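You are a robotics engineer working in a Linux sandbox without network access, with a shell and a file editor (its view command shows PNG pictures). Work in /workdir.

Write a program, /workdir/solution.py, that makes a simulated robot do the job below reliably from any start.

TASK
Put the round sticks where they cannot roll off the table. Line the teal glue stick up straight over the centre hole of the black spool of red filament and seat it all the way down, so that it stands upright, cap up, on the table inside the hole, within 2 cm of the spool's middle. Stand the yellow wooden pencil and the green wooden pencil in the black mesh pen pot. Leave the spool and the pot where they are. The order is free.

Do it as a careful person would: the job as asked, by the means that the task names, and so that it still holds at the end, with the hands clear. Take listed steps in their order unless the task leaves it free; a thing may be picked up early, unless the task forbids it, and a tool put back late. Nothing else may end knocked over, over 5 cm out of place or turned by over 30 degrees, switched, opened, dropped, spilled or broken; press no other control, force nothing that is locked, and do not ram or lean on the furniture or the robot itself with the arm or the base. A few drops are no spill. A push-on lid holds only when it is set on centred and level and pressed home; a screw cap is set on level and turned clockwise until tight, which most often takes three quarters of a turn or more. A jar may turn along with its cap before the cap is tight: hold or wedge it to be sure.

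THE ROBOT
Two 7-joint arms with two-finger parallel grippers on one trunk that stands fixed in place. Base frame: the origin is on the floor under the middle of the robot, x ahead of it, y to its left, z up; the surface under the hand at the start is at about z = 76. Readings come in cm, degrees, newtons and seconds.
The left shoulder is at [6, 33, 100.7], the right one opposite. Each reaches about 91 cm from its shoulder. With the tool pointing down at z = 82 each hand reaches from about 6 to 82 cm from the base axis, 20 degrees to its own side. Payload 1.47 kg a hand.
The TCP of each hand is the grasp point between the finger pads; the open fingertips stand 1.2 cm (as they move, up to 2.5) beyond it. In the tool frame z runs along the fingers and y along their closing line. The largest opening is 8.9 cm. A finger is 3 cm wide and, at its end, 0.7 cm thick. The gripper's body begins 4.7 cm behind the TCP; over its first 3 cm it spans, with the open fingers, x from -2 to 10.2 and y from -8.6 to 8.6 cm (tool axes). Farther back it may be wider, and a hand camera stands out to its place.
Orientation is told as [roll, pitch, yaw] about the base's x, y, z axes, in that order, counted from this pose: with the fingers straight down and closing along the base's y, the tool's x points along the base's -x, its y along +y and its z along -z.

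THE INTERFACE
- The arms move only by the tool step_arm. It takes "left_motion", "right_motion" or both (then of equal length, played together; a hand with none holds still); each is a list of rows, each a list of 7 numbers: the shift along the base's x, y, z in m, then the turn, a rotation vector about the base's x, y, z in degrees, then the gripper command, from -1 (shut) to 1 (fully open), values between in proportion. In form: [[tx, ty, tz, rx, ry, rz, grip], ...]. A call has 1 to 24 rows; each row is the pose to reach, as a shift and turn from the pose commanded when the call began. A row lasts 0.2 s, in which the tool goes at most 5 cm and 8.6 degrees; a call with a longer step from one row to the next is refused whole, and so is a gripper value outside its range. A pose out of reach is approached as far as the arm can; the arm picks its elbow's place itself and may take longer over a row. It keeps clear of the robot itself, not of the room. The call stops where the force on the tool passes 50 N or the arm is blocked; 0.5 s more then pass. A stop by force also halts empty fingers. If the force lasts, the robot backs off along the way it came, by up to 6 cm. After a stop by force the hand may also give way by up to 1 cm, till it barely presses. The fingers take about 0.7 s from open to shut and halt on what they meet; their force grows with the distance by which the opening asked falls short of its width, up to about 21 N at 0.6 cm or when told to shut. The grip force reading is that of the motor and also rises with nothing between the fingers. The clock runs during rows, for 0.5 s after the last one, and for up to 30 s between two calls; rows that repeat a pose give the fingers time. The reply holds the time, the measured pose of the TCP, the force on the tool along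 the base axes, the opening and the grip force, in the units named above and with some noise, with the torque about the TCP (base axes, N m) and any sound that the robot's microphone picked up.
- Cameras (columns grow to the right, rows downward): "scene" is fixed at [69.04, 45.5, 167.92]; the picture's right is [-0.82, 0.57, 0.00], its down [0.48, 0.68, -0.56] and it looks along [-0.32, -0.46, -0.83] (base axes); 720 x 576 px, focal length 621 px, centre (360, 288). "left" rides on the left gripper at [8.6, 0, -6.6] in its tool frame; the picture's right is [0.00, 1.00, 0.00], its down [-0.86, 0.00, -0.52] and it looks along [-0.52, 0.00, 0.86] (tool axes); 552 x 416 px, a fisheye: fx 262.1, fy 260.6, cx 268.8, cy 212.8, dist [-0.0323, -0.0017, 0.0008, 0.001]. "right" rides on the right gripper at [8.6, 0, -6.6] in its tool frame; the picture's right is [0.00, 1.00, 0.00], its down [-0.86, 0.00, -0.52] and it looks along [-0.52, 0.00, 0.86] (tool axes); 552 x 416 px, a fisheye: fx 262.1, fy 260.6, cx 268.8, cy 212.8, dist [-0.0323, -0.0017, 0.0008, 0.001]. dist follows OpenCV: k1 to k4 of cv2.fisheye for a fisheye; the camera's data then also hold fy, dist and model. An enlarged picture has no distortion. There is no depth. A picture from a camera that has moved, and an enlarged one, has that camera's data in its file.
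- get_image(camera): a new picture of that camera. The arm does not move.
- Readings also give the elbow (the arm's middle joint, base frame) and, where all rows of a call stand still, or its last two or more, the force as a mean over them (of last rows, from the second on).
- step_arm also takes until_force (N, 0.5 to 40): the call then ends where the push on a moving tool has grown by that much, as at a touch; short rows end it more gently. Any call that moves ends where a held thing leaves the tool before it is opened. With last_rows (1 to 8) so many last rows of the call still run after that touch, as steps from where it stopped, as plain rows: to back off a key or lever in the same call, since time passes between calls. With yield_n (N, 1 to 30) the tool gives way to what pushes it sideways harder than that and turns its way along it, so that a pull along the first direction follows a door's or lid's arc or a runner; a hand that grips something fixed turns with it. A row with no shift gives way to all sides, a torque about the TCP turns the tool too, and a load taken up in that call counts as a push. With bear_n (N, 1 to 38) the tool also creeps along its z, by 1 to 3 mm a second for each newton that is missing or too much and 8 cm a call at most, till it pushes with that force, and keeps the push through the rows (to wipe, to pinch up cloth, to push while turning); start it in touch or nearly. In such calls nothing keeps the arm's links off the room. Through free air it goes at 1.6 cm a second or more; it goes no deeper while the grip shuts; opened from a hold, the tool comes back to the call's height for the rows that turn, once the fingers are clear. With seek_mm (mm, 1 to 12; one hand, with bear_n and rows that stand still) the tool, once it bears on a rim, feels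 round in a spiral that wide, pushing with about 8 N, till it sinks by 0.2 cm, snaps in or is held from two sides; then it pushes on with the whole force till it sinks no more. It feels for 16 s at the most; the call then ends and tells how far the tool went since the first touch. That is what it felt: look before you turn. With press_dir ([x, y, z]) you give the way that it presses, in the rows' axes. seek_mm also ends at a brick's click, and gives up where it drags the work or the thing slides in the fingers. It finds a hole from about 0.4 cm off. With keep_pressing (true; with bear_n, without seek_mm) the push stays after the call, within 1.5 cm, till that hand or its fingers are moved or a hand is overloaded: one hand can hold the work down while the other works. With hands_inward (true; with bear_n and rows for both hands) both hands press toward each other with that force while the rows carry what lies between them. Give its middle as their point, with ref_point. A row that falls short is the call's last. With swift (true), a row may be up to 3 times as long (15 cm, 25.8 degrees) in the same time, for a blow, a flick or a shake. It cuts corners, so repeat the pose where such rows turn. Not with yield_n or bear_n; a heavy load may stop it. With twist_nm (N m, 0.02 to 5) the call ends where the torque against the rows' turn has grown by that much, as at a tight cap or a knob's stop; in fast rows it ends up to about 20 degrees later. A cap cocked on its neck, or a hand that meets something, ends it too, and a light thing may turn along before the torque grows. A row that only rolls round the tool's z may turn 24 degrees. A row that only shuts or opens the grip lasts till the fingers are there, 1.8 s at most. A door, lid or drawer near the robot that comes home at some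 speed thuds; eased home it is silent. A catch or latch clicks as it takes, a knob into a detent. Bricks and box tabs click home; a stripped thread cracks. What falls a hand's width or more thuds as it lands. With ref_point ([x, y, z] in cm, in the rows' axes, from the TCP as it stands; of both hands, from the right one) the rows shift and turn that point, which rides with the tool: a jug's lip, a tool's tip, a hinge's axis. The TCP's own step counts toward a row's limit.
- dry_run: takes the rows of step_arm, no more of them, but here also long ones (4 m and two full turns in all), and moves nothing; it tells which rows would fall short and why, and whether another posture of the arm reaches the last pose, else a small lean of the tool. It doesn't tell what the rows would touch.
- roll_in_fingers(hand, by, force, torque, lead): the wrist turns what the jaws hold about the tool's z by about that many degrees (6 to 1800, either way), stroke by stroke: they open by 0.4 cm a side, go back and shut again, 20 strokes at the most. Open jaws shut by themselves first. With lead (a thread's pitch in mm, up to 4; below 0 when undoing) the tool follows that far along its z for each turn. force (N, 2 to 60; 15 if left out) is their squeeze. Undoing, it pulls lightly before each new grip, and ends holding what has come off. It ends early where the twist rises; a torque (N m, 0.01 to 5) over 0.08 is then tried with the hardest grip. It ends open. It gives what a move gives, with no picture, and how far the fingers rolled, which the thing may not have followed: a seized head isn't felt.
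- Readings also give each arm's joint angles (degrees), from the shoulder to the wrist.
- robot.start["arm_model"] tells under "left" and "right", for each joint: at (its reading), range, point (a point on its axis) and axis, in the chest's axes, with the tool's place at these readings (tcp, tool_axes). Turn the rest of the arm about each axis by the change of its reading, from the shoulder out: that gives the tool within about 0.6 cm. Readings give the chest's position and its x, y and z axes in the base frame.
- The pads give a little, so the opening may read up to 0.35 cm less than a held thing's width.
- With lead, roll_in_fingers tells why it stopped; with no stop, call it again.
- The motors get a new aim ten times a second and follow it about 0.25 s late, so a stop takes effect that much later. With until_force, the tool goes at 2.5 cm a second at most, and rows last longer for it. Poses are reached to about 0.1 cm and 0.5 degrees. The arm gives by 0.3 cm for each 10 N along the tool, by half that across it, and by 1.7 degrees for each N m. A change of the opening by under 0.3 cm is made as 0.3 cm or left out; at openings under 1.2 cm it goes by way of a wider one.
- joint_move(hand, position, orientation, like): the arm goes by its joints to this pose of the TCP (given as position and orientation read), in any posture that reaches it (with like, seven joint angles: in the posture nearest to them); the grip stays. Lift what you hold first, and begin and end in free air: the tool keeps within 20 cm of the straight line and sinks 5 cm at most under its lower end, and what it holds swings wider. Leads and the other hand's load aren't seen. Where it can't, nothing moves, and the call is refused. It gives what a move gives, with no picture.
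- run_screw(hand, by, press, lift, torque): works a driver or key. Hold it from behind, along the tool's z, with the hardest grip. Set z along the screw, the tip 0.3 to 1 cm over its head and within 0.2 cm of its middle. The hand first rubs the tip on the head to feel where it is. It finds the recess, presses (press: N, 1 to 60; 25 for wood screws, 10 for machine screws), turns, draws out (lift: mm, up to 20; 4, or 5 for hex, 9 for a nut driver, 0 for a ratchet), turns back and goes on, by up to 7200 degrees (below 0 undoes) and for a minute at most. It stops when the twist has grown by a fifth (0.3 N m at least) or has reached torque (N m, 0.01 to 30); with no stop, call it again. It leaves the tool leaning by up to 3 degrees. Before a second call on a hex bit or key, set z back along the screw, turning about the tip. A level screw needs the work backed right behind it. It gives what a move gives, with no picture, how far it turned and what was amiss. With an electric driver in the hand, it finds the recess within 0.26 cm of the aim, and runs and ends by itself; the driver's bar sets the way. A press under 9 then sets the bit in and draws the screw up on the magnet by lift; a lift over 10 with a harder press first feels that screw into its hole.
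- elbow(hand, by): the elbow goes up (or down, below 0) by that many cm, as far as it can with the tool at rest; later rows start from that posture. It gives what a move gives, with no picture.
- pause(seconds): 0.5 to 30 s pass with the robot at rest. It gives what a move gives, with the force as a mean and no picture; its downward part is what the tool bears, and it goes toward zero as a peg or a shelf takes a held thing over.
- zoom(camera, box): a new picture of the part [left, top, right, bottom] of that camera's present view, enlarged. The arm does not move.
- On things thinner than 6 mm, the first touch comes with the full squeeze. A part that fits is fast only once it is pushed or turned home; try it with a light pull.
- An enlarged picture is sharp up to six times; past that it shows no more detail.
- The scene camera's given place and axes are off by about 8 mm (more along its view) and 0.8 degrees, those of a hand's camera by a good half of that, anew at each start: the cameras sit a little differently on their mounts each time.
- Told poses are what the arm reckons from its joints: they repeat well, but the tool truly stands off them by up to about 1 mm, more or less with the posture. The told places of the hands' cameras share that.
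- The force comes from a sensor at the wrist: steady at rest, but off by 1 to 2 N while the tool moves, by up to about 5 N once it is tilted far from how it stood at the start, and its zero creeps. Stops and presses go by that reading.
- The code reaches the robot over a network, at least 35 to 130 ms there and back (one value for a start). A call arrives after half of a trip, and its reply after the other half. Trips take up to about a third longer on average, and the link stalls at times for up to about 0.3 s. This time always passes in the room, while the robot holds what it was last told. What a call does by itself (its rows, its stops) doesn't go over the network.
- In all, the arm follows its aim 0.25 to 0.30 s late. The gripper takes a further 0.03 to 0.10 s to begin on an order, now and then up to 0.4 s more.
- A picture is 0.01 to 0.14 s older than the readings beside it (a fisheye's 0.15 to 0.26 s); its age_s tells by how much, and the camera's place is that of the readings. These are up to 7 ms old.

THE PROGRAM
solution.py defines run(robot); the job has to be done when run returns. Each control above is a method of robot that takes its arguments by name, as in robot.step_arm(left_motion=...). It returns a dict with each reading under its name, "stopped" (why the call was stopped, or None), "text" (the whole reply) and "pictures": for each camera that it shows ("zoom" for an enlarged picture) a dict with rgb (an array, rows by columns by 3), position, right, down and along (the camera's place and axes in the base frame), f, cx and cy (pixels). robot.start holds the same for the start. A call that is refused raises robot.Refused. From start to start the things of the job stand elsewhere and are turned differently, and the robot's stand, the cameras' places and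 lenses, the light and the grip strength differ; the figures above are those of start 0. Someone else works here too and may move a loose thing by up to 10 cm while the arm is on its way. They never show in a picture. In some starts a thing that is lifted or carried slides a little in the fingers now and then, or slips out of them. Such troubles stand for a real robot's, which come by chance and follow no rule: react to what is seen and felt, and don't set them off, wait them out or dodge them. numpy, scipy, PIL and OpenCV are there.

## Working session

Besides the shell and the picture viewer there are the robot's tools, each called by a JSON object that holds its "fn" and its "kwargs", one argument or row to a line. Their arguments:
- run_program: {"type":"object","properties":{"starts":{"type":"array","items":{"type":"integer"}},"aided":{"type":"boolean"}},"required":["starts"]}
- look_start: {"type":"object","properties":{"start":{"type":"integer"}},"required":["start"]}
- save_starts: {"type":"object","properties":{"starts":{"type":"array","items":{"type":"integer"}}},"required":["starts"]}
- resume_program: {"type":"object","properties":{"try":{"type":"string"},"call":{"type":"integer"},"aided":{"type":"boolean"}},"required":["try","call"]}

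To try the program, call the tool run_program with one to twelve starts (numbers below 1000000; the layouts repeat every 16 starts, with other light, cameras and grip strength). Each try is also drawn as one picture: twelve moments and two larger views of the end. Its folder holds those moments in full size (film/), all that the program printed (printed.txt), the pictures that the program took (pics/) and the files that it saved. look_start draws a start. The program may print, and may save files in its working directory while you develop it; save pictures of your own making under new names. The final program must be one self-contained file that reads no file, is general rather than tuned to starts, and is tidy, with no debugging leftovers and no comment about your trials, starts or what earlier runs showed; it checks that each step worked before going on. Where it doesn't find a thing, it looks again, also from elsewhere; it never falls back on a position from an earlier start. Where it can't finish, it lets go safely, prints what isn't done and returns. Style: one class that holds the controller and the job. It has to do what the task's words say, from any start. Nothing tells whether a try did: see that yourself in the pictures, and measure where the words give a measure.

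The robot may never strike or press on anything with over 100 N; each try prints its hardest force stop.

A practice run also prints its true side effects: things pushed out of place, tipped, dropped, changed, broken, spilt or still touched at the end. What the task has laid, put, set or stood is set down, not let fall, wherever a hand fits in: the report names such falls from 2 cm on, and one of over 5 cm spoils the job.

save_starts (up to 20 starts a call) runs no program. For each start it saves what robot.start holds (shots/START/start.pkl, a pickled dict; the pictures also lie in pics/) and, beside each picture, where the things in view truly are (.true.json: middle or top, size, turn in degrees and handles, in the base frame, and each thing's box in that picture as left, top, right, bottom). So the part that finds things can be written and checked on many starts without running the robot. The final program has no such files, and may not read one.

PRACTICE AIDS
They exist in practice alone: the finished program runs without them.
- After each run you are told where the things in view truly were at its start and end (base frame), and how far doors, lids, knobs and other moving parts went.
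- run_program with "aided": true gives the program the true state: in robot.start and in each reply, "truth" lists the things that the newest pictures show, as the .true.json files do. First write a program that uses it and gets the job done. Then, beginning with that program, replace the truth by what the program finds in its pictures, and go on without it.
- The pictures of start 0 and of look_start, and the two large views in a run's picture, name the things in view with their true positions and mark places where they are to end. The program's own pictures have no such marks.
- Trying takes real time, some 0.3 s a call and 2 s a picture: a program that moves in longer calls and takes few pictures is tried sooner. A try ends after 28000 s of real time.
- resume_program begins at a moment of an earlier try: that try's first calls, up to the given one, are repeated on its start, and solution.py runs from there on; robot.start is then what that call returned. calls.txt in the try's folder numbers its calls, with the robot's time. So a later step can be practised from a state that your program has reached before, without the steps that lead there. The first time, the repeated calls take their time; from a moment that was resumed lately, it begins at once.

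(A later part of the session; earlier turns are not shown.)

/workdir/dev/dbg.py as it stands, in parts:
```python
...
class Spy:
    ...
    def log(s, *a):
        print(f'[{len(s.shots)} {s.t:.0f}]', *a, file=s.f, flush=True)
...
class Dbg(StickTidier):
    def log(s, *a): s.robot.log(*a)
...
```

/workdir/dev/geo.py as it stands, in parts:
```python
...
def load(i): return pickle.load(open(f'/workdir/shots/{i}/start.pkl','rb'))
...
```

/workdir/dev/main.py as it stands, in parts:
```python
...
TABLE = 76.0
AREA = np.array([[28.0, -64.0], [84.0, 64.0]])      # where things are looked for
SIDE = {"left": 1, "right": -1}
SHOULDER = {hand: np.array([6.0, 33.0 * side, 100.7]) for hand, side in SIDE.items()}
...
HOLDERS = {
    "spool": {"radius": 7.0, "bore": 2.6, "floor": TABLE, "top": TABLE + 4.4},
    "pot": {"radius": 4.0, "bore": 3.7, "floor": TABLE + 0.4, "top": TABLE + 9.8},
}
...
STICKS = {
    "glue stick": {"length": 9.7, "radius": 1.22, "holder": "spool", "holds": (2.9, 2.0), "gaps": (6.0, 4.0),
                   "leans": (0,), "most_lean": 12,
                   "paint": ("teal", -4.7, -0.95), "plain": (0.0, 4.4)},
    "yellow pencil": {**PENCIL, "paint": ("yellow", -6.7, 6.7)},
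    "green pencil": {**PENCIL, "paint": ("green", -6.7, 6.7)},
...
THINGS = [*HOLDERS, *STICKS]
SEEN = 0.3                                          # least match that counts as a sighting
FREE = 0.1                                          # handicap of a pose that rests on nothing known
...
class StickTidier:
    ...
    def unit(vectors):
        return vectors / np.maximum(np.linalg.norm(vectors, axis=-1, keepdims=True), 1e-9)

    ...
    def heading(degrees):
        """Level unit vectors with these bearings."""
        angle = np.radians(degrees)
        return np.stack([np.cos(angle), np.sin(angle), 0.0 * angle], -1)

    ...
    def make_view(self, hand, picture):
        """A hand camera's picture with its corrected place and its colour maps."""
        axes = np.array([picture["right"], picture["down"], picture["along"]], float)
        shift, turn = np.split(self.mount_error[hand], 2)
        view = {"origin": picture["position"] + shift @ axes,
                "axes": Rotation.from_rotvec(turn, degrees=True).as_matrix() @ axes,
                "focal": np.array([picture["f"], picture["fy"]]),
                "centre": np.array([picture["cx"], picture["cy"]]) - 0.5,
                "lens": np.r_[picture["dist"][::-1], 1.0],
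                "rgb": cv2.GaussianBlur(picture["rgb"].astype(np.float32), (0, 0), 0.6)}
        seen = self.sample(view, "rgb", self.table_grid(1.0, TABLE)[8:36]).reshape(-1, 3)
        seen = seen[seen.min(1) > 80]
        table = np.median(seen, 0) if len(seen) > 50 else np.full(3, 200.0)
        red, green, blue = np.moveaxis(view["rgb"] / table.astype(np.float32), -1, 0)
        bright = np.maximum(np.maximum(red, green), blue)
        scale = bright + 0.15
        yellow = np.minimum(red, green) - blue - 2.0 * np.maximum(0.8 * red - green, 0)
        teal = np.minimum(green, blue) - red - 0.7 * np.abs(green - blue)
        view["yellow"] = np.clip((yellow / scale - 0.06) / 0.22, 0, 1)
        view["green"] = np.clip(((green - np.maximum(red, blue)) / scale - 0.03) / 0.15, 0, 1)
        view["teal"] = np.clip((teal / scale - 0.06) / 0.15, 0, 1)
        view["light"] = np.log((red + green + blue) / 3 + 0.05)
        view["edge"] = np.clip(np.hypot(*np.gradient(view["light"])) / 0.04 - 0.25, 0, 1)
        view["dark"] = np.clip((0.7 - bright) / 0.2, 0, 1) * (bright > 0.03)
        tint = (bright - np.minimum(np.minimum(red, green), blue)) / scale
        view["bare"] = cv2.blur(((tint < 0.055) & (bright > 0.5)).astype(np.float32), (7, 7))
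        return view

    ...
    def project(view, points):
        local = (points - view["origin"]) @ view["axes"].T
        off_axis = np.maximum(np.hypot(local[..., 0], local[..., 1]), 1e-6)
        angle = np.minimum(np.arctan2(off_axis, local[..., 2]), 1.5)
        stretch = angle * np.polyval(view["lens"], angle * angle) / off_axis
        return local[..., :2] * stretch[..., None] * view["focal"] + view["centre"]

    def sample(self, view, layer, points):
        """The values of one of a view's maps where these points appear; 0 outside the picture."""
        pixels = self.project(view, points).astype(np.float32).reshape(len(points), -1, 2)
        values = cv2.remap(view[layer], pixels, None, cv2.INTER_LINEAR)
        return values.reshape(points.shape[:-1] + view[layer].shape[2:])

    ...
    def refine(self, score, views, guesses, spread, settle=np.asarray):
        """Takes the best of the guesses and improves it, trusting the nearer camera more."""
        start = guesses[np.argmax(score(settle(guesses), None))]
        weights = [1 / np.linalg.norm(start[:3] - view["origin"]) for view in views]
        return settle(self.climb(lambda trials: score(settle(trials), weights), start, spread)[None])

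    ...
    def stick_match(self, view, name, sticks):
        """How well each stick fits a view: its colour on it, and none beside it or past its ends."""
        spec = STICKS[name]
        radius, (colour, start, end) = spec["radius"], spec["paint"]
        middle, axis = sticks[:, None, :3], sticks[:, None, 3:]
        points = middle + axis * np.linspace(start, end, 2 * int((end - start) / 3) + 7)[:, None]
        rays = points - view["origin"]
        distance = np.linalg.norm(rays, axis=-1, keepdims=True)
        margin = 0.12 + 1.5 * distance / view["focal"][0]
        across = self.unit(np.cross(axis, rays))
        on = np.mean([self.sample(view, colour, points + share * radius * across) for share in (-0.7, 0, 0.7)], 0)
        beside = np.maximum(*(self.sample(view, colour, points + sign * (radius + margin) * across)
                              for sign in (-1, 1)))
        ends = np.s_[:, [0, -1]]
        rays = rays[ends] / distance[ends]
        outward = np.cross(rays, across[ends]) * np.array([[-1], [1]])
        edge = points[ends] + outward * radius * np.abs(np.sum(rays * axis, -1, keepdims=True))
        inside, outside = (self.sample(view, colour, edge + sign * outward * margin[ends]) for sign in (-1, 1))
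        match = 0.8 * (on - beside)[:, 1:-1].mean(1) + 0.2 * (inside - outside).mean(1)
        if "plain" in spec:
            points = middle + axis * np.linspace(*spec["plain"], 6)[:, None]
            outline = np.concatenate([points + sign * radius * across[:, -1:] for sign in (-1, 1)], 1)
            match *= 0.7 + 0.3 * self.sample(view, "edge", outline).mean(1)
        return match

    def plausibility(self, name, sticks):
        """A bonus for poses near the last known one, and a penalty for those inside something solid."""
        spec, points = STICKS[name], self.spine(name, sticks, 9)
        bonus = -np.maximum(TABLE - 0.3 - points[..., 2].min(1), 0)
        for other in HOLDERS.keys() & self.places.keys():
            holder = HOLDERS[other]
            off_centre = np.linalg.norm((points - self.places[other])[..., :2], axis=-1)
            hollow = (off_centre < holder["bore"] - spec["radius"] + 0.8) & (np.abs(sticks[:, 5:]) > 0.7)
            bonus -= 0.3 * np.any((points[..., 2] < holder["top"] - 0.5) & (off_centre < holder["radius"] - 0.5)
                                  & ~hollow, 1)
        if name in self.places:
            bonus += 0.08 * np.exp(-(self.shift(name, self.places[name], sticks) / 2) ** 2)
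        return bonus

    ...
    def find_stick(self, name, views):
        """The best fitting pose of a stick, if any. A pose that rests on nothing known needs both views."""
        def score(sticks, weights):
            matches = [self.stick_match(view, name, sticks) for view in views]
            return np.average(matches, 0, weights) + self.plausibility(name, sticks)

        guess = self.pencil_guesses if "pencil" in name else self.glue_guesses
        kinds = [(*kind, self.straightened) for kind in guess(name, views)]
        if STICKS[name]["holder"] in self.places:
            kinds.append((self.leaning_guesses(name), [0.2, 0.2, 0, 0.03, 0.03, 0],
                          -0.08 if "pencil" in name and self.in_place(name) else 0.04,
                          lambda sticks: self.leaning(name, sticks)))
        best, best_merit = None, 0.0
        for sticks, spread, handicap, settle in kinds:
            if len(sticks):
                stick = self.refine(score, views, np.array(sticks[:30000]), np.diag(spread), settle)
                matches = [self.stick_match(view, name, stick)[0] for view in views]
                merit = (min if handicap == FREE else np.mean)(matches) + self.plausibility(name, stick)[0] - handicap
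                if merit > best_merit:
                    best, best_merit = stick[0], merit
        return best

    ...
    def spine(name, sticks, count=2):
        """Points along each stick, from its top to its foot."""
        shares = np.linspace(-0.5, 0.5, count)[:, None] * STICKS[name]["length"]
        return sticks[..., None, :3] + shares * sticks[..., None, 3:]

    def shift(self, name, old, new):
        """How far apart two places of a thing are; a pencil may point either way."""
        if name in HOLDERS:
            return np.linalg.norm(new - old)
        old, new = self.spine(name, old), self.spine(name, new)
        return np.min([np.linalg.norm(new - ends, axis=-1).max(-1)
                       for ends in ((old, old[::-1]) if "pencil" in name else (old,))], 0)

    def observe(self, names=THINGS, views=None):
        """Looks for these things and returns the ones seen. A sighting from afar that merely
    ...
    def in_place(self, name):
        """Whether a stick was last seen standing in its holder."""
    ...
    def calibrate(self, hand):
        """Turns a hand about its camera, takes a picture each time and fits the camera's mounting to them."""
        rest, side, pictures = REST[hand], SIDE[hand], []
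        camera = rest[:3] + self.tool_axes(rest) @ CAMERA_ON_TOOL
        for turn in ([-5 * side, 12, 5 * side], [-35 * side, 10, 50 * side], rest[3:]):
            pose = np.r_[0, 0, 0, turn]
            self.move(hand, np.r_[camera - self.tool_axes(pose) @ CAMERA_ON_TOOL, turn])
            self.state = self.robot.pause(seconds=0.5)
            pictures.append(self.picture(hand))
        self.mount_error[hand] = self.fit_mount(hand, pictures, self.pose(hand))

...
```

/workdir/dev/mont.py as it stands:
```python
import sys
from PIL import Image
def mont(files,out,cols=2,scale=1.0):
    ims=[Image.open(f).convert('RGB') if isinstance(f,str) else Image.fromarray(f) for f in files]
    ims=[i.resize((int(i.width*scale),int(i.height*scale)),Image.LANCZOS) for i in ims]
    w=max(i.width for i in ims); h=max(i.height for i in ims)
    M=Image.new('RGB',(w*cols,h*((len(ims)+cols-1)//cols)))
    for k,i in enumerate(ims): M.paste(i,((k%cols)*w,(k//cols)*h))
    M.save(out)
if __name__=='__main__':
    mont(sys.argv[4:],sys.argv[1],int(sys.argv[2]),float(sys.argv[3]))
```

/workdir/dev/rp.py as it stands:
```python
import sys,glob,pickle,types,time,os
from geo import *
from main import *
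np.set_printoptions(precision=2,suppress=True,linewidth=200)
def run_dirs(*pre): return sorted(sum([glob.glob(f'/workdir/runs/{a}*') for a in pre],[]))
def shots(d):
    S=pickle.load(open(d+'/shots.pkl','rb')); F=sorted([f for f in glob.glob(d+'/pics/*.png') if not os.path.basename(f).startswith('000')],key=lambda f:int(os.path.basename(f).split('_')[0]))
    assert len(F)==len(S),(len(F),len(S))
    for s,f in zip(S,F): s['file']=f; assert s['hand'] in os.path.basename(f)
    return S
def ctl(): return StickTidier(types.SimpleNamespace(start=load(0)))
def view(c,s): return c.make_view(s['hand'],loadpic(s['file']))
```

```bash
cd /workdir/dev; python3 summ.py 008; python3 t_cal.py 008
```

```text
== 008_start10
    [38 129] SHORT left hand out of reach, approached as far as the arm can: row 14 (row 14: joint 3, 7 at its end (1 is at the shoulder); short by 0.7 cm and 3.0 degrees)
    [38 133] joint_move [66.9, -64.5, -40.0, 127.1, -21.3, 91.4, -134.7]
    [42 153] yel[66.9 2.7 83.7 -0.8] r61 .71/.00 e[-2.93 1.4 0.18] dz14.6/14.6 MOVED12.5 IN
    [46 160] gre[53.6 -29.7 76.4 0. ] r79 .57/.23 e[a-0.89 l0.04 z-0.02 y0.4] MOVED7.9
    [46 180] TROUBLE green pencil it has moved
    [50 190] yel[66.9 2.7 83.7 -0.8] r61 .71/.00 e[-2.91 1.38 0.15] dz14.5/14.6 MOVED12.7 IN
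    [56 203] yel[67. 2.6 83.6 -0.8] r61 .72/.00 e[-2.78 1.29 0.14] dz14.5/14.6 IN
    [58 208] yel[66.8 2.7 83.7 -0.8] r61 .72/.00 e[-2.96 1.4 0.17] dz14.5/14.6 IN
    [62 231] SHORT right hand out of reach, approached as far as the arm can: row 11 (row 11: joint 6, 7 at its end (1 is at the shoulder); short by 1.5 cm and 6.0 degrees)
    [62 232] SHORT right hand out of reach, approached as far as the arm can: row 1 (row 1: joint 6, 7 at its end (1 is at the shoulder); short by 1.1 cm and 0.0 degrees)
    [62 236] joint_move [37.1, -46.8, -29.9, 128.1, -1.1, 85.9, -158.0]
    [64 241] END [np.True_, np.True_, np.True_] 30.290027361
== 008_start3
    [32 95] yel[40.9 17. 76.4 0. ] r33 .84/.09 e[a-1.49 l0.06 z-0.02 y0.9]
    [34 103] glu[65.3 25.7 77.2 0. ] r96 .00/.90 e[6.2 13.31 -3.58] dz2.4/9.7 MOVED19.8
    [50 156]   dry left hand would fall short: row 7 (row 7: the arm would meet the robot's body; short by 3.0 cm and 0.0 degrees; another posture of the arm reaches the last pose)
    [56 194] joint_move [63.1, -61.5, -39.6, 127.3, -18.4, 89.9, -138.2]
    [58 203] END [np.True_, np.True_, np.True_] 26.364556682
== 008_start4
    [8 31] LOOK [60.95  8.94 76.  ]
    [18 63] yel[71.1 56.2 78.3 -0.3] r38 .69/.62 e[a62.44 l1.80 z1.89 y-28.5] MOVED62.9
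    [20 66] yel[49.7 -1.8 76.4 0. ] r56 .00/.85 e[a0.72 l0.07 z-0.02 y-0.5] MOVED62.5
    [40 140] SHORT right hand out of reach, approached as far as the arm can: row 8 (row 8: joint 3, 7 at its end (1 is at the shoulder); short by 0.3 cm and 1.0 degrees)
    [40 144] joint_move [45.1, -50.3, -33.8, 127.9, -5.8, 86.4, -152.5]
    [58 230] END [np.True_, np.True_, np.True_] 26.844903124
== 008_start7
    [34 100] glu[71.6 28.1 77.2 0. ] r86 .00/.41 e[7.68 9.03 -3.58] dz2.4/9.7 MOVED16.8
    [56 190] END [np.True_, np.True_, np.True_] 27.41921106
== 008_start8
    [52 188] SHORT left hand out of reach, approached as far as the arm can: row 3 (row 3: the arm would meet the robot's body; short by 1.4 cm and 0.0 degrees)
    [52 198] SHORT left hand out of reach, approached as far as the arm can: row 14 (row 14: joint 3, 7 at its end (1 is at the shoulder); short by 0.6 cm and 2.0 degrees)
    [52 203] joint_move [54.9, -56.0, -37.3, 127.6, -12.6, 88.0, -145.0]
    [52 203] TROUBLE yellow pencil the left arm fell short of its aim
    [54 211] END [np.True_, np.True_, np.True_] 24.935544552
== 008_start9
    [52 162] yel[48.3 -8.1 83.7 -0.8] r57 .63/.00 e[-2.1 2.32 0.21] dz14.6/14.7 MOVED12.4 IN
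    [56 181] yel[48.2 -7.9 83.9 -0.8] r28 .29/.37 e[-2.05 2.56 0.38] dz15.0/14.7 IN
    [58 198] END [np.True_, np.True_, np.True_] 26.416854861
glu-far:n17 m0.15 x14.68; glu-near:n31 m0.20 x0.44; gre-unseen:14; pen-far:n65 m0.06 x1.80; pen-near:n50 m0.03 x0.20; penIN-far:n8 m3.10 x3.27; penIN-near:n19 m0.18 x3.28; pot-far:n36 m0.28 x0.43; pot-near:n10 m0.19 x0.30; pot-unseen:3; slant-:n36 m0.00 x2.00; spo-far:n7 m0.13 x0.16; spo-near:n18 m0.21 x0.37; spo-unseen:3; yel-unseen:2;
08_start10 l true [-0.07 -0.5  -0.8   0.43  0.09  0.  ] 0.52/0.46 diff [ 0.08 -0.06  0.16 -0.13  0.07 -0.02]
08_start10 r true [-0.   -0.4  -0.48  0.84 -0.04 -0.26] 0.57/0.55 diff [-0.17  0.12  0.14 -0.18 -0.17 -0.17]
008_start3 l true [ 0.12 -0.17 -0.44  0.25  0.07 -0.03] 0.46/0.46 diff [-0.05 -0.05  0.09  0.03 -0.07  0.08]
008_start3 r true [ 0.47  0.49  0.11 -0.43  0.13 -0.1 ] 0.49/0.43 diff [-0.54 -0.45  0.33  0.47 -0.47 -0.19]
008_start4 l true [ 0.33  0.53 -0.46  0.04 -0.02  0.16] 0.52/0.36 diff [ 0.1  -0.34  0.19  0.16  0.21 -0.5 ]
008_start4 r true [ 0.25  0.16 -0.24  0.35 -0.16 -0.16] 0.44/0.42 diff [ 0.02 -0.17  0.13  0.1   0.06 -0.1 ]
008_start7 l true [ 0.06  0.08 -0.77  0.26  0.23  0.06] 0.49/0.43 diff [-0.1  -0.06  0.1  -0.04 -0.23 -0.21]
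008_start7 r true [-0.02  0.91 -0.42  0.46  0.11  0.17] 0.54/0.47 diff [-0.14 -0.23  0.07  0.16 -0.08  0.18]
008_start8 l true [ 0.23  0.11  0.22  0.03 -0.    0.67] 0.60/0.50 diff [-0.02 -0.02  0.1  -0.12 -0.09 -0.34]
008_start8 r true [ 0.78 -0.11  0.42  0.17  0.09 -0.04] 0.64/0.61 diff [-0.07 -0.29 -0.12  0.16  0.03 -0.18]
008_start9 l true [-0.61  0.07 -1.07  0.   -0.22  0.3 ] 0.51/0.38 diff [ 0.09 -0.04  0.   -0.2   0.12 -0.38]
008_start9 r true [ 0.03 -0.02 -0.41  0.09  0.09 -0.24] 0.57/0.48 diff [-0.17 -0.06  0.17 -0.14 -0.12 -0.05]
mean [-0.08 -0.14  0.12  0.02 -0.06 -0.16] sd [0.17 0.15 0.1  0.19 0.17 0.18]
```

```bash
cd /workdir/dev; sed -i 's/for turn in (\[-5 \* side, 12, 5 \* side\], \[-35 \* side, 10, 50 \* side\], rest\[3:\]):/for turn in ([10 * side, 10, 0], [-10 * side, 0, 60 * side], rest[3:]):/' main.py; grep -n "for turn in (\[" main.py; cat ../runs/008_start4/log.txt | head -30 | cut -c1-330; ls ../runs/008_start4/pics | sed -n 1,200p | grep png | tr '\n' ' '
```

```text
787:        for turn in ([10 * side, 10, 0], [-10 * side, 0, 60 * side], rest[3:]):
[3 17] cal left [ 0.43  0.19 -0.27  0.2   0.19 -0.34]
[6 31] cal right [ 0.27 -0.   -0.11  0.45 -0.1  -0.26]
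[8 31]   obs spo[57.1 25.3] r53 .59/.33 e[0.06 -0.12] | pot[61. 8.9] r59 .55/.37 e[-0.35 -0.16] | glu[55.7 36.5 80.9 -1. ] r48 .89/.80 e[0.17 -0.12 0.05] dz9.7/9.7 | yel[49.6 -2. 76.4 0. ] r56 .78/.78 e[a0.48 l0.18 z-0.02 y-0.7] | gre UNSEEN
[8 31] LOOK [60.95  8.94 76.  ]
[10 39]   obs spo[57.1 25.4] r41 .41/.34 e[0.14 -0.02] | pot[61.2 8.9] r37 .69/.37 e[-0.12 -0.23] | glu[55.6 36.7 80.9 -1. ] r44 .98/.77 e[0.1 0.1 0.05] dz9.7/9.7 | yel[49.6 -2.1 76.4 0. ] r33 .90/.75 e[a0.39 l0.20 z-0.02 y-0.5] | gre[61.1 -47.3 76.4 0. ] r63 .34/.26 e[a0.15 l0.02 z-0.02 y-0.5]
[10 44] GRIP glue stick left [55.6 36.7 83.9  0.   0.  94.3] hold 2.9 gap 6.0 cost 0.2
[12 51]   obs spo[56.9 25. ] r27 .44/.32 e[-0.09 -0.36] | pot= .00/.38 | glu[55.5 36.4 80.9 -1. ] r24 .00/.81 e[-0. -0.21 0.05] dz9.7/9.7 | yel= .00/.75 | gre UNSEEN
[14 55]   obs glu[55.5 36.4 80.9 -1. ] r18 .00/.80 e[-0.03 -0.21 0.05] dz9.7/9.7
[16 58]   obs glu[55.5 36.4 80.9 -1. ] r15 .00/.77 e[-0. -0.23 0.05] dz9.7/9.7
[16 62]  shut 2.44
[18 63]   obs spo[56.9 25.1] r22 .35/.35 e[-0.06 -0.27] | pot= .00/.38 | yel[71.1 56.2 78.3 -0.3] r38 .69/.62 e[a62.44 l1.80 z1.89 y-28.5] MOVED62.9 | gre UNSEEN
[18 63]  held [0.   3.05] slant -0.0 was [0.   3.05] -0.0 z91 e[ 0.02 -0.18  0.06] dz9.7/9.7 
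[18 63]  seat (array([56.9, 25.1, 83.9,  0. , -0. , 91.2]), 2.3)
[20 66]   obs spo= .29/.29 | pot= .07/.38 | yel[49.7 -1.8 76.4 0. ] r56 .00/.85 e[a0.72 l0.07 z-0.02 y-0.5] MOVED62.5 | gre UNSEEN
[20 66]  held [0.   3.05] slant -0.0 was [0.   3.05] -0.0 z91 e[-0.   -0.15  0.11] dz9.7/9.7 
[20 71]  touch z83.98 goal 82.10 F [-0.4, 0.6, 0.3] J [28, 19, -21, 116, 9, 46, -87]
[22 71]   obs spo[57. 25.1] r17 .47/.33 e[-0.03 -0.27]
[24 78]   obs spo= .39/.31 | pot= .25/.38 | glu[56.9 25. 80.9 -1. ] r29 .91/.85 e[0.01 -0.44 0.05] dz9.7/9.7 IN | yel[49.7 -1.8 76.4 0. ] r56 .00/.86 e[a0.70 l0.07 z-0.02 y-0.6] | gre UNSEEN
[26 85]   obs spo= .55/.31 | pot= .38/.38 | glu= .31/.85 | yel[49.6 -2. 76.4 0. ] r56 .79/.78 e[a0.48 l0.17 z-0.02 y-0.6] | gre UNSEEN
[26 88] GRIP yellow pencil right [ 49.    2.7  78.5   0.    0.  -83.6] hold 3.8 gap 3.0 cost 0.1
[28 94]   obs spo= .55/.00 | pot[61.1 9.1] r25 .32/.74 e[-0.16 -0. ] | glu= .64/.00 | yel[49.7 -2. 76.4 0. ] r25 .53/.92 e[a0.50 l0.09 z-0.02 y-0.6] | gre UNSEEN
[30 99]   obs yel[49.7 -2. 76.4 0. ] r20 .53/.94 e[a0.48 l0.06 z-0.02 y-0.5]
[32 102]   obs yel[49.7 -2.2 76.4 0. ] r17 .13/.91 e[a0.31 l0.04 z-0.02 y-0.5]
[32 104]  touch z78.48 goal 77.87 F [-1.1, -0.9, 0.2] J [45, 31, -6, 106, 4, 43, -60]
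[32 106]  shut 0.76
[34 107]   obs spo= .54/.00 | pot[61.1 9.1] r21 .37/.51 e[-0.23 0.02] | glu= .61/.00 | gre UNSEEN
[34 107]  held [-4.8   2.09] slant 90.0 was [-4.8   2.09] 90.0 z85 e[a-0.33 l0.01 z0.07 y0.5] 
[34 107]  seat (array([  61.2,    9.2,   89.9,    0. ,   75. , -142.6]), 0.9)
[36 115]   obs spo= .55/.26 | pot= .39/.02 | glu= .60/.30 | gre UNSEEN
[36 115]  held [-4.8   2.09] slant 90.0 was [-4.8   2.09] 90.0 z102 e[ 0.   -0.06  0.38] dz16.8/16.9 
000_left.png 000_right.png 000_scene.png 008_left.png 012_left.png 015_left.png 020_right.png 023_right.png 027_right.png 028_left.png 029_right.png 032_left.png 033_right.png 041_left.png 042_right.png 045_left.png 046_right.png 048_left.png 049_right.png 054_left.png 055_right.png 059_left.png 060_right.png 064_left.png 065_right.png 071_left.png 072_right.png 077_left.png 078_right.png 085_left.png 086_right.png 089_left.png 090_right.png 092_left.png 093_right.png 098_left.png 099_right.png 104_left.png 105_right.png 110_left.png 111_right.png 117_left.png 118_right.png 127_left.png 128_right.png 139_left.png 140_right.png 142_left.png 143_right.png 146_left.png 147_right.png 151_left.png 152_right.png 158_left.png 159_right.png 164_left.png 165_right.png 171_left.png 172_right.png 179_left.png 180_right.png 
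```

```bash
cd /workdir/dev; P=../runs/008_start4/pics; python3 mont.py /tmp/m.png 2 1.3 $P/028_left.png $P/029_right.png $P/054_left.png $P/055_right.png
```

```text
(no output)
```

View /tmp/m.png

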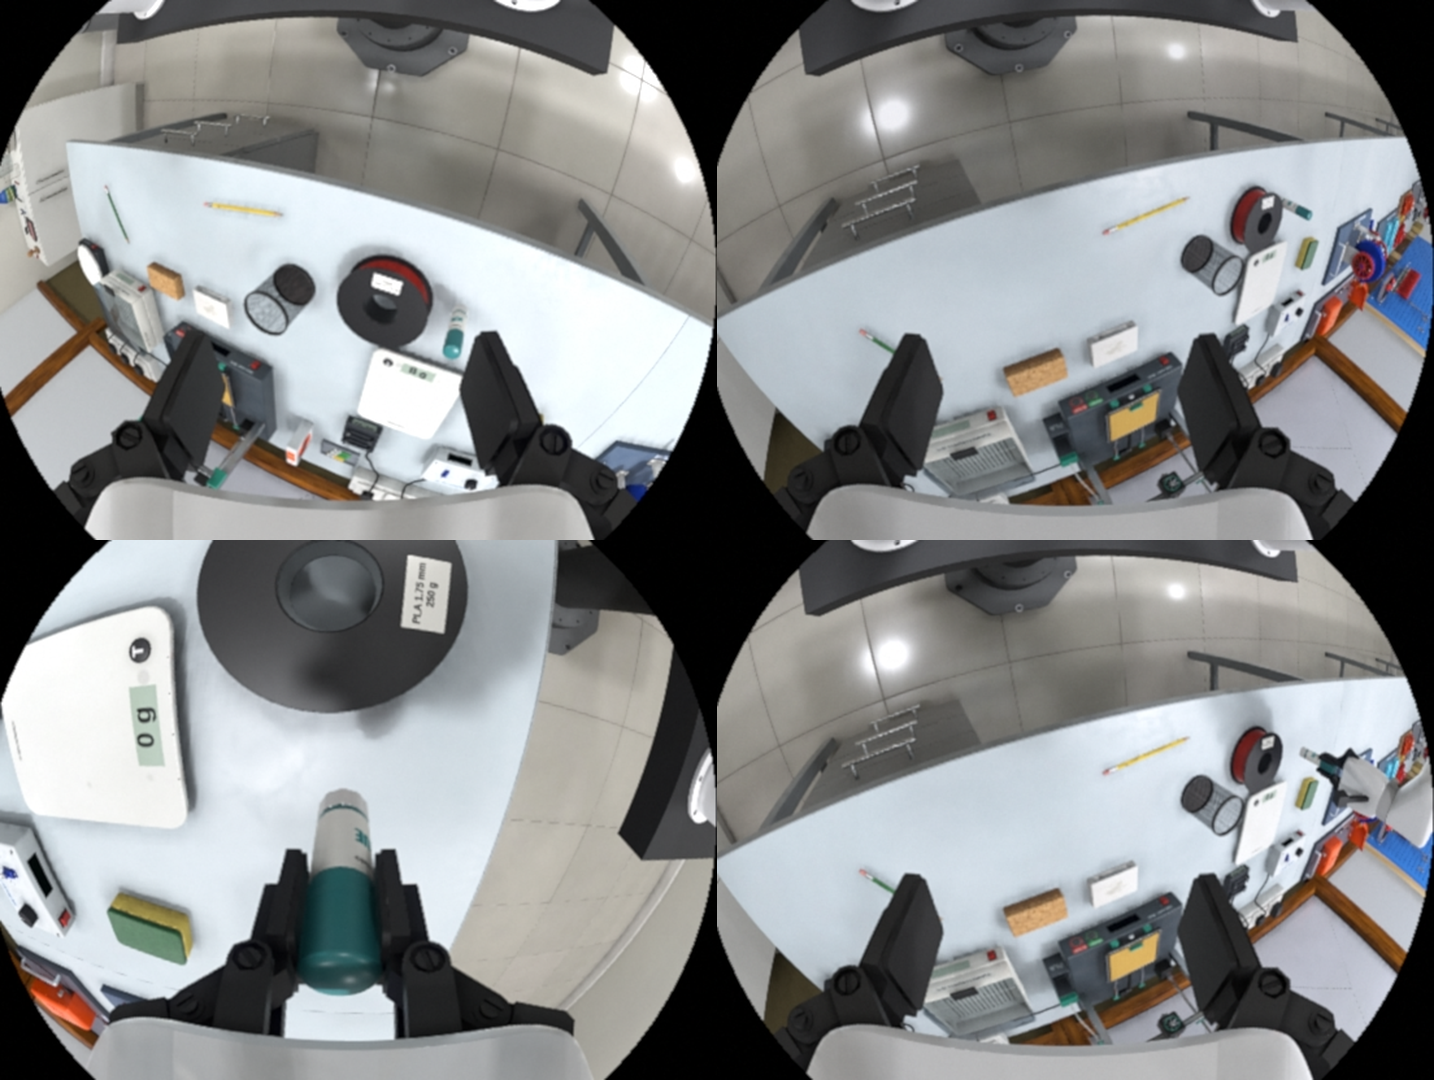

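```bash
cd /workdir/dev; cat geo.py; ls ../runs; python3 - <<'E'
import pickle
S=pickle.load(open('/workdir/runs/008_start4/shots.pkl','rb'))
print(S[10]['truth'][:3]); print(len(S))
E
```

```text
import numpy as np, cv2, pickle, json
from scipy.spatial.transform import Rotation as Rot
R0=np.diag([-1.,1.,-1.])
def rot(e): return Rot.from_euler('xyz',e,degrees=True).as_matrix()@R0
def proj(c,P):
    A=np.array([c['right'],c['down'],c['along']]); q=(np.asarray(P,float)-c['position'])@A.T
    if c.get('model')=='fisheye':
        r=np.hypot(q[...,0],q[...,1]); t=np.arctan2(r,q[...,2]); k=c['dist']
        s=t*(1+k[0]*t**2+k[1]*t**4+k[2]*t**6+k[3]*t**8)/np.maximum(r,1e-9)
        return np.stack([c['cx']+c['f']*s*q[...,0],c['cy']+c['fy']*s*q[...,1]],-1)
    return np.stack([c['cx']+c['f']*q[...,0]/q[...,2],c['cy']+c['f']*q[...,1]/q[...,2]],-1)
def ortho(c,O,U,V,ur,vr,res):
    u=np.arange(ur[0],ur[1],res); v=np.arange(vr[0],vr[1],res)
    P=np.asarray(O)+u[None,:,None]*np.asarray(U)+v[:,None,None]*np.asarray(V)
    m=proj(c,P).astype(np.float32)-0.5
    return cv2.remap(c['rgb'],m[...,0],m[...,1],cv2.INTER_CUBIC)
def grid(im,ur,vr,res,step=2):
    im=im.copy()
    for u in range(int(np.ceil(ur[0]/step))*step,int(ur[1])+1,step):
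        x=int((u-ur[0])/res); cv2.line(im,(x,0),(x,im.shape[0]),(255,0,0) if u==0 else (0,160,255),1); cv2.putText(im,str(u),(x+1,10),0,0.35,(255,255,0),1)
    for v in range(int(np.ceil(vr[0]/step))*step,int(vr[1])+1,step):
        y=int((v-vr[0])/res); cv2.line(im,(0,y),(im.shape[1],y),(255,0,0) if v==0 else (0,160,255),1); cv2.putText(im,str(v),(1,y-1),0,0.35,(255,255,0),1)
    return im
def load(i): return pickle.load(open(f'/workdir/shots/{i}/start.pkl','rb'))
def loadpic(p):
    c=json.load(open(p[:-4]+'.json')); c={k:(np.array(v) if isinstance(v,list) else v) for k,v in c.items()}
    c['rgb']=cv2.imread(p)[...,::-1].copy(); return c
002_start0
003_start0
004_start0
004_start1
004_start2
004_start3
004_start4
004_start6
005_start1
006_start0
006_start1
007_start1
007_start2
007_start5
007_start6
008_start10
008_start3
008_start4
008_start7
008_start8
008_start9
[{'name': 'glue stick', 'centre': [55.5, 36.6, 80.8], 'size': [2.5, 2.4, 9.7], 'yaw': -62.0, 'tilt': 0, 'foot_top_z': [76.0, 85.7]}, {'name': 'table near end', 'top': [60.0, -2.0, 76.0], 'size': [124.0, 30.0], 'yaw': -90.0}, {'name': 'pencil', 'centre': [49.8, -2.5, 76.4], 'size': [17.2, 0.8, 0.8], 'yaw': 97.0, 'tilt': 0, 'foot_top_z': [76.0, 76.8]}]
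58
```

```bash
cd /workdir/dev; cat > t_fp.py <<'E'
from rp import *
import multiprocessing as mp
def one(d):
    S=shots(d); c=ctl(); out=[]
    S=[s for s in S if s['mount'].any()]
    for k in range(0,len(S)-2,4):
        a,b=S[k],S[k+1]; assert a['hand']=='left'
        for s in (a,b): c.mount_error[s['hand']]=s['mount']
        V=[view(c,s) for s in (a,b)]; nxt=S[k+2]['places']
        for n in STICKS:
            if a['load'] and a['load']['name']==n: continue
            c.places={m:p for m,p in nxt.items() if m!=n}
            W=[]
            for v,s in zip(V,(a,b)):
                col=STICKS[n]['paint'][0]; m=np.zeros(v[col].shape,np.uint8)
                for t in s['truth']+a['truth']+b['truth']:
                    if t['name']==('pencil' if 'pencil' in n else 'glue stick'):
                        p=np.array(t['centre']); ball=p+np.random.default_rng(0).normal(size=(200,3))@np.eye(3)
                        u=c.unit(ball-p)*(9.5 if 'pencil' in n else 5.5)
                        if t['foot_top_z'][1]<77.5: u=np.outer([-9.5,9.5,-9.5,9.5],c.heading(t['yaw']))+np.outer([-1.5,-1.5,1.5,1.5],c.heading(t['yaw']+90))
                        px=c.project(v,p+u).astype(np.int32); cv2.fillConvexPoly(m,cv2.convexHull(px),1)
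                for P in (a['places'],nxt):
                    if n in P:
                        px=c.project(v,c.spine(n,P[n],12)).astype(np.int32); cv2.polylines(m,[px],False,1,int(900/np.linalg.norm(P[n][:3]-v['origin'])))
                W.append({**v,col:v[col]*(1-cv2.dilate(m,np.ones((7,7))))})
            p=c.find_stick(n,W)
            if p is not None:
                ms=[c.stick_match(v,n,p[None])[0] for v in W]
                if max(ms)>0.25: out.append((max(ms),d[-10:],k,n[:3],np.round(p,1),np.round(ms,2),os.path.basename(a['file'])))
    return out
if __name__=='__main__':
    with mp.Pool(2) as P: R=sum(P.map(one,run_dirs(*sys.argv[1:])),[])
    R.sort(key=lambda r:-r[0]); print(len(R),'over .3:',sum(r[0]>.3 for r in R),'over .4:',sum(r[0]>.4 for r in R))
    for r in R[:28]: print(*r[1:])
E
time python3 t_fp.py 007 008
```

```text
61 over .3: 31 over .4: 23
007_start2 12 yel [63.7 47.9 84.7  0.5  0.7 -0.4] [0.97 0.18] 057_left.png
007_start1 8 yel [62.2 53.3 81.4  0.8  0.5 -0.4] [0.87 0.17] 048_left.png
007_start5 4 yel [61.  57.  78.2  0.4  0.9 -0.3] [0.82 0.34] 039_left.png
008_start9 8 yel [55.2 43.9 84.6 -0.5 -0.7  0.5] [0.82 0.26] 048_left.png
007_start2 16 yel [64.6 58.3 80.7  0.3  0.9 -0.4] [0.74 0.21] 069_left.png
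008_start9 32 glu [78.4 -5.  81.2  0.7  0.5 -0.5] [0.52 0.69] 113_left.png
008_start4 48 gre [70.9 53.1 82.7 -0.7 -0.2  0.6] [0.68 0.2 ] 171_left.png
007_start5 48 glu [78.6 -4.8 81.2  0.7  0.4 -0.6] [0.68 0.56] 161_left.png
008_start9 28 glu [78.6 -5.1 81.5  0.7  0.5 -0.5] [0.57 0.67] 100_left.png
007_start5 44 glu [78.7 -5.  81.1  0.7  0.5 -0.6] [0.65 0.52] 149_left.png
008_start9 48 glu [ 78.6 -14.9  81.2   0.8  -0.3  -0.5] [0.62 0.58] 161_left.png
008_start9 48 yel [67.7 54.1 76.4  1.  -0.2  0. ] [0.17 0.59] 161_left.png
008_start3 48 glu [84.4 10.4 77.2  0.6  0.8  0. ] [0.58 0.01] 162_left.png
007_start5 32 glu [ 80.  -12.6  77.2  -0.9  -0.5   0. ] [0.35 0.55] 115_left.png
007_start5 12 yel [61.3 56.9 78.2  0.3  0.9 -0.3] [0.48 0.54] 057_left.png
007_start5 28 glu [ 79.7 -12.7  77.2  -0.9  -0.5   0. ] [0.22 0.52] 102_left.png
008_start4 4 yel [71.4 57.2 78.2  0.3  0.9 -0.3] [0.39 0.51] 041_left.png
007_start2 4 yel [66.4 59.9 76.4  0.2  1.   0. ] [ 0.5  -0.12] 039_left.png
008_start9 44 glu [75.9 -6.  80.9  0.   0.  -1. ] [0.02 0.46] 148_left.png
007_start1 32 yel [60.  56.  81.4  0.9  0.3 -0.5] [0.45 0.11] 119_left.png
008_start3 44 glu [76.6 -4.3 80.9  0.   0.  -1. ] [0.45 0.16] 150_left.png
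007_start1 0 yel [60.1 56.1 81.3  0.8  0.3 -0.5] [0.44 0.12] 028_left.png
008_start4 16 yel [70.9 54.  78.5  0.2  0.9 -0.2] [0.28 0.43] 071_left.png
007_start1 12 yel [67.6 56.8 76.4  0.9 -0.3  0. ] [ 0.38 -0.05] 058_left.png
008_start8 12 yel [68.8 60.5 76.4  1.  -0.3  0. ] [ 0.33 -0.01] 058_left.png
008_start4 44 yel [83.  53.4 76.4  1.  -0.1  0. ] [0.33 0.  ] 158_left.png
008_start4 36 yel [83.  53.4 76.4  1.  -0.1  0. ] [0.33 0.  ] 139_left.png
008_start4 40 yel [82.8 53.4 76.4  1.  -0.1  0. ] [0.33 0.  ] 146_left.png
real	0m50.791s
user	1m23.930s
sys	0m1.079s
```

```bash
cd /workdir/dev; cat > t_tp.py <<'E'
# match values of the tracked places (true sightings), for comparing versions of stick_match
from rp import *
import multiprocessing as mp
def one(d):
    S=shots(d); c=ctl(); out=[]
    S=[s for s in S if s['mount'].any()]
    for k in range(0,len(S)-2):
        s=S[k]; c.mount_error[s['hand']]=s['mount']; v=view(c,s); j=k+2-k%2
        if j>=len(S): continue
        for n in STICKS:
            if s['load'] and s['load']['name']==n or n not in S[j]['places']: continue
            p=S[j]['places'][n]; c.places=S[j]['places']
            spec=STICKS[n]; ex=0
            if 'plain' in spec:
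                pts=p[:3]+p[3:]*np.linspace(-.7,.4,4)[:,None]; ex=np.mean(c.sample(v,'dark',pts[None])*(1-c.sample(v,'teal',pts[None])))
            out.append((d[-10:],k,n[:3]+('IN' if c.in_place(n) else ''),c.stick_match(v,n,p[None])[0],np.linalg.norm(p[:3]-v['origin']),ex))
    return out
if __name__=='__main__':
    with mp.Pool(2) as P: R=sum(P.map(one,run_dirs(*sys.argv[2:])),[])
    f='/tmp/tp_base.pkl'
    if sys.argv[1]=='base': pickle.dump(R,open(f,'wb'))
    B=pickle.load(open(f,'rb'))
    for n in sorted({r[2] for r in R}):
        a=np.array([(r[3],b[3],r[5]) for r,b in zip(R,B) if r[2]==n and b[3]>.3]); print(n,len(a),'now',np.percentile(a[:,0],[2,10,50,90]),'base',np.percentile(a[:,1],[2,10,50,90]),'ratio',np.percentile(a[:,0]/a[:,1],[0,2,10,50]),'ex',np.percentile(a[:,2],[50,90,98,100]))
E
python3 t_tp.py base 007 008
```

```text
glu 81 now [0.55 0.77 0.92 0.98] base [0.55 0.77 0.92 0.98] ratio [1. 1. 1. 1.] ex [0.02 0.17 0.42 0.52]
gluIN 259 now [0.4  0.48 0.83 0.94] base [0.4  0.48 0.83 0.94] ratio [1. 1. 1. 1.] ex [0.27 0.86 1.   1.  ]
gre 194 now [0.32 0.45 0.83 0.93] base [0.32 0.45 0.83 0.93] ratio [1. 1. 1. 1.] ex [0. 0. 0. 0.]
greIN 50 now [0.37 0.48 0.61 0.88] base [0.37 0.48 0.61 0.88] ratio [1. 1. 1. 1.] ex [0. 0. 0. 0.]
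yel 219 now [0.33 0.47 0.79 0.95] base [0.33 0.47 0.79 0.95] ratio [1. 1. 1. 1.] ex [0. 0. 0. 0.]
yelIN 100 now [0.31 0.33 0.67 0.84] base [0.31 0.33 0.67 0.84] ratio [1. 1. 1. 1.] ex [0. 0. 0. 0.]
```

```bash
cd /workdir/dev; cp main.py main_v2.py; python3 - <<'E'
s=open('main.py').read()
s=s.replace('''        view["light"] = np.log(''','''        view["painted"] = np.max([view["yellow"], view["green"], view["teal"]], 0)
        view["light"] = np.log(''')
s=s.replace('''        """How well each stick fits a view: its colour on it, and none beside it or past its ends."""''','''        """How well each stick fits a view: its colour on it, and none beside it or past its ends.
        Another colour may lie along it only where it stands, as two pencils do in the pot."""''')
s=s.replace('''        beside = np.maximum(*(self.sample(view, colour, points + sign * (radius + margin) * across)
                              for sign in (-1, 1)))
''','''        flanks = np.stack([points + sign * (radius + margin) * across for sign in (-1, 1)], 1)
        beside = np.where(np.abs(axis[..., 2:]) > 0.7, self.sample(view, colour, flanks),
                          self.sample(view, "painted", flanks)).max(1)
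''')
s=s.replace('''        """A bonus for poses near the last known one, and a penalty for those inside something solid."""''','''        """A bonus for poses near the last known one; a penalty for those out of reach or inside something."""''')
s=s.replace('''        bonus = -np.maximum(TABLE - 0.3 - points[..., 2].min(1), 0)
''','''        bonus = -np.maximum(TABLE - 0.3 - points[..., 2].min(1), 0) - 0.1 * np.maximum(sticks[:, 0] - REACH, 0)
''')
s=s.replace("bonus += 0.08 * np.exp(-(self.shift(name, self.places[name], sticks) / 2) ** 2)","bonus += 0.15 * np.exp(-(self.shift(name, self.places[name], sticks) / 3) ** 2)")
s=s.replace('''SIDE = {"left"''','''REACH = 72.0                                        # beyond this x a stick is unlikely
SIDE = {"left"''')
s=s.replace('''        """The best fitting pose of a stick, if any. A pose that rests on nothing known needs both views."""''','''        """The best fitting pose of a stick, if any fits well. A pose that rests on nothing known
        has to show in both views and to be near the last known one."""''')
s=s.replace('''        best, best_merit = None, 0.0
        for sticks, spread, handicap, settle in kinds:
            if len(sticks):
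                stick = self.refine(score, views, np.array(sticks[:30000]), np.diag(spread), settle)
                matches = [self.stick_match(view, name, stick)[0] for view in views]
                merit = (min if handicap == FREE else np.mean)(matches) + self.plausibility(name, stick)[0] - handicap
                if merit > best_merit:
                    best, best_merit = stick[0], merit
''','''        best, best_merit = None, 1.2 * SEEN
        for sticks, spread, handicap, settle in kinds:
            sticks = np.reshape(sticks, (-1, 6))
            if handicap == FREE:
                sticks = sticks[np.linalg.norm(sticks - self.places.get(name, np.inf), axis=1) < 25]
            if len(sticks):
                stick = self.refine(score, views, sticks[:30000], np.diag(spread), settle)
                worse, better = sorted(self.stick_match(view, name, stick)[0] for view in views)
                merit = worse + (0 if handicap == FREE else 0.7 * (better - worse)) - handicap
                merit += self.plausibility(name, stick)[0]
                if merit > best_merit:
                    best, best_merit = stick[0], merit
''')
open('main.py','w').write(s)
E
cat > t_obs.py <<'E'
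# replays observe on recorded pairs with its own running memory and lists errors against truth
from rp import *
import multiprocessing as mp, collections
TN = {'spool': 'filament spool', 'pot': 'pen pot', 'glue stick': 'glue stick', 'yellow pencil': 'pencil', 'green pencil': 'pencil'}
def one(d):
    S=shots(d); c=ctl(); out=[]; held=None; known={}
    S=[s for s in S if s['mount'].any()]
    for k in range(0,len(S)-1,2):
        a,b=S[k],S[k+1]
        for s in (a,b): c.mount_error[s['hand']]=s['mount']
        V=[view(c,s) for s in (a,b)]; L=a['load'] and a['load']['name']
        if held and not L and a['ranges'].get(held)==np.inf: c.places[held],c.ranges[held]=a['places'][held],np.inf
        held=L; old=dict(c.places)
        seen=c.observe([n for n in THINGS if n!=L],V); T=a['truth']+b['truth']
        for n in THINGS:
            if n==L: continue
            ts=[t for t in T if t['name']==TN[n] and 'centre' in t]
            if n not in seen: out.append((d[-10:],k,n,'unseen',0,0,0,0)); continue
            p=c.places[n]
            if not ts or p is old.get(n): continue
            t=min(ts,key=lambda t:np.linalg.norm(np.array(t['centre'])-p[:3])); e=p[:3]-t['centre']
            if n in HOLDERS: e[2]=0
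            if 'pencil' in n and abs(p[5])<.3: e=e-p[3:]*np.clip(e@p[3:],-1.3,1.3)
            mt=c.holder_match if n in HOLDERS else c.stick_match
            out.append((d[-10:],k,n,'IN' if n in STICKS and c.in_place(n) else 'out',np.linalg.norm(e),round(c.ranges[n]),np.round([mt(v,n,p[None])[0] for v in V],2),np.round(p,1),np.round(e,1)))
    return out
if __name__=='__main__':
    with mp.Pool(2) as P: R=sum(P.map(one,run_dirs(*sys.argv[1:])),[])
    g=collections.defaultdict(list)
    for r in R: g[r[2],r[3]].append(r[4])
    print('; '.join(f'{k[0][:3]} {k[1]} n{len(v)} m{np.median(v):.2f} x{max(v):.2f}' for k,v in sorted(g.items())))
    for r in R:
        if r[4]>0.9: print(*r)
E
python3 t_tp.py new 007 008; time python3 t_fp.py 007 008; time python3 t_obs.py 007 008
```

```text
glu 81 now [0.54 0.77 0.92 0.98] base [0.55 0.77 0.92 0.98] ratio [-0.6  1.   1.   1. ] ex [0.02 0.17 0.42 0.52]
gluIN 259 now [0.4  0.48 0.83 0.94] base [0.4  0.48 0.83 0.94] ratio [1. 1. 1. 1.] ex [0.27 0.86 1.   1.  ]
gre 194 now [0.32 0.45 0.83 0.93] base [0.32 0.45 0.83 0.93] ratio [1. 1. 1. 1.] ex [0. 0. 0. 0.]
greIN 50 now [0.37 0.48 0.61 0.88] base [0.37 0.48 0.61 0.88] ratio [1. 1. 1. 1.] ex [0. 0. 0. 0.]
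yel 219 now [0.32 0.43 0.79 0.95] base [0.33 0.47 0.79 0.95] ratio [0.39 1.   1.   1.  ] ex [0. 0. 0. 0.]
yelIN 100 now [0.31 0.33 0.67 0.84] base [0.31 0.33 0.67 0.84] ratio [1. 1. 1. 1.] ex [0. 0. 0. 0.]
1 over .3: 1 over .4: 1
008_start9 48 yel [67.6 54.1 76.4  1.  -0.2  0. ] [0.13 0.62] 161_left.png
glu IN n46 m0.25 x1.21; glu out n45 m0.17 x17.75; glu unseen n4 m0.00 x0.00; gre IN n17 m0.27 x0.56; gre out n159 m0.08 x1.84; gre unseen n32 m0.00 x0.00; pot out n104 m0.27 x2.14; pot unseen n20 m0.00 x0.00; spo out n69 m0.22 x3.42; spo unseen n11 m0.00 x0.00; yel IN n27 m0.34 x3.47; yel out n103 m0.09 x12.48; yel unseen n9 m0.00 x0.00
007_start1 38 green pencil out 1.8376774831194167 20 [0.34 0.96] [ 44.5 -46.6  76.4   0.9  -0.3   0. ] [ 0.6  1.7 -0. ]
007_start2 2 spool out 3.424552767288389 86 [0.06 0.34] [54.4 38.2 76. ] [1.1 3.3 0. ]
007_start2 2 yellow pencil out 1.0743649812644616 54 [0.   0.56] [43.   0.5 76.4  1.   0.1  0. ] [-0.2  1.1 -0. ]
007_start2 4 spool out 3.0795028953675208 85 [0.03 0.35] [54.2 37.8 76. ] [0.9 2.9 0. ]
007_start2 4 yellow pencil out 1.1296615238896206 55 [0.   0.57] [43.1  0.5 76.4  1.   0.2  0. ] [-0.2  1.1 -0. ]
007_start2 6 spool out 2.9991203769369337 85 [0.01 0.34] [54.1 37.8 76. ] [0.8 2.9 0. ]
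007_start2 6 yellow pencil out 1.1283128260565958 55 [0.   0.57] [43.1  0.5 76.4  1.   0.2  0. ] [-0.2  1.1 -0. ]
007_start2 8 spool out 2.842121397770881 85 [0.04 0.34] [54.2 37.6 76. ] [0.9 2.7 0. ]
007_start2 8 yellow pencil out 1.1099179017841947 55 [0.   0.56] [43.1  0.5 76.4  1.   0.2  0. ] [-0.2  1.1 -0. ]
007_start2 10 yellow pencil out 1.123317199790497 55 [0.   0.57] [43.1  0.5 76.4  1.   0.2  0. ] [-0.2  1.1 -0. ]
007_start2 12 yellow pencil out 1.1234774246149575 55 [0.   0.57] [43.1  0.5 76.4  1.   0.2  0. ] [-0.2  1.1 -0. ]
007_start2 14 yellow pencil out 1.1229767172040457 55 [0.   0.57] [43.1  0.5 76.4  1.   0.2  0. ] [-0.2  1.1 -0. ]
007_start2 16 spool out 3.182837727634698 85 [0.04 0.32] [54.2 38.  76. ] [0.9 3.1 0. ]
007_start2 16 glue stick out 1.7536019982925835 29 [0.7  0.53] [54.1 36.6 81.   0.2  0.2 -1. ] [0.6 1.6 0.2]
007_start2 16 yellow pencil out 1.1509925114287307 55 [0.   0.64] [43.1  0.6 76.4  1.   0.2  0. ] [-0.2  1.1 -0. ]
007_start2 20 glue stick IN 1.2063170780532202 46 [0.96 0.88] [52.9 35.  81.9  0.  -0.  -1. ] [-0.6 -0.   1.1]
007_start2 22 yellow pencil out 3.160354651911092 20 [0.74 0.95] [43.5 -0.9 76.4  1.   0.1  0. ] [-0.4  3.1 -0. ]
007_start2 40 green pencil out 1.2386780001183813 64 [0.01 0.42] [ 54.9 -37.8  76.4   0.3  -0.9  -0. ] [ 0.3 -1.2 -0. ]
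007_start2 42 yellow pencil IN 1.312946995013534 41 [0.84 0.66] [46.2 16.2 84.9 -0.4 -0.4 -0.8] [-0.1  0.3  1.3]
007_start2 60 yellow pencil IN 1.599583612469189 43 [ 0.85 -0.04] [47.9 15.7 84.4 -0.1 -0.4 -0.9] [1.4 0.1 0.8]
007_start6 26 pot out 1.7863172600706325 76 [0.39 0.01] [ 61.7 -22.   76. ] [ 0.8 -1.6  0. ]
007_start6 28 pot out 2.142895675433776 77 [0.4  0.02] [ 61.9 -22.3  76. ] [ 1.  -1.9  0. ]
007_start6 30 spool out 1.1344255924848183 40 [0.59 0.32] [65.1  7.6 76. ] [ 0.5 -1.   0. ]
007_start6 32 yellow pencil IN 0.9544264634736332 28 [0.63 0.98] [ 61.7 -20.2  83.8  -0.4  -0.4  -0.8] [-0.4 -0.8  0.3]
007_start6 36 yellow pencil IN 3.468009775179749 16 [-0.05  0.96] [ 60.7 -22.5  83.7   0.1   0.6  -0.8] [-1.4 -3.1  0.2]
007_start6 38 yellow pencil out 9.381499710963283 84 [0.59 0.  ] [ 66.9 -30.   76.4  -0.8   0.6  -0. ] [-2.1  9.1 -0. ]
007_start6 40 yellow pencil out 9.405515989222053 84 [0.58 0.01] [ 67.  -30.   76.4  -0.8   0.6  -0. ] [-2.   9.2 -0. ]
007_start6 42 yellow pencil out 11.708239377761751 84 [0.59 0.  ] [ 66.9 -30.   76.4  -0.8   0.6  -0. ] [-2.1  9.2 -6.9]
007_start6 44 yellow pencil out 12.477793619589422 84 [0.54 0.  ] [ 66.7 -29.8  76.4  -0.8   0.6  -0. ] [ 3.5 -9.6 -7.1]
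007_start6 46 spool out 1.134241030919876 40 [0.58 0.33] [65.1  7.6 76. ] [ 0.5 -1.   0. ]
007_start6 46 yellow pencil out 12.109608572386538 84 [0.42 0.03] [ 66.8 -29.7  76.4  -0.8   0.6  -0. ] [ 3.1 -8.1 -8.4]
007_start6 48 yellow pencil out 11.982109216495527 84 [0.5  0.04] [ 66.6 -29.6  76.4  -0.8   0.6  -0. ] [ 2.9 -9.  -7.3]
007_start6 50 yellow pencil out 11.846106428591423 84 [0.59 0.  ] [ 66.3 -29.6  76.4  -0.8   0.6  -0. ] [ 2.6 -8.9 -7.3]
008_start3 26 glue stick out 15.02152614140739 96 [0.  0.9] [65.  25.7 77.2  0.2  1.   0. ] [ 5.9 13.3 -3.6]
008_start3 46 glue stick out 15.27880414450651 96 [0.   0.83] [66.5 25.3 77.2  0.6  0.8  0. ] [ 7.4 12.9 -3.6]
008_start8 44 glue stick out 17.754994708947553 95 [0.   0.99] [70.4 36.1 77.2  0.5  0.9  0. ] [ 9.1 14.8 -3.6]
real	0m41.937s
user	1m10.256s
sys	0m0.607s

real	2m59.679s
user	4m56.004s
sys	0m3.521s
```

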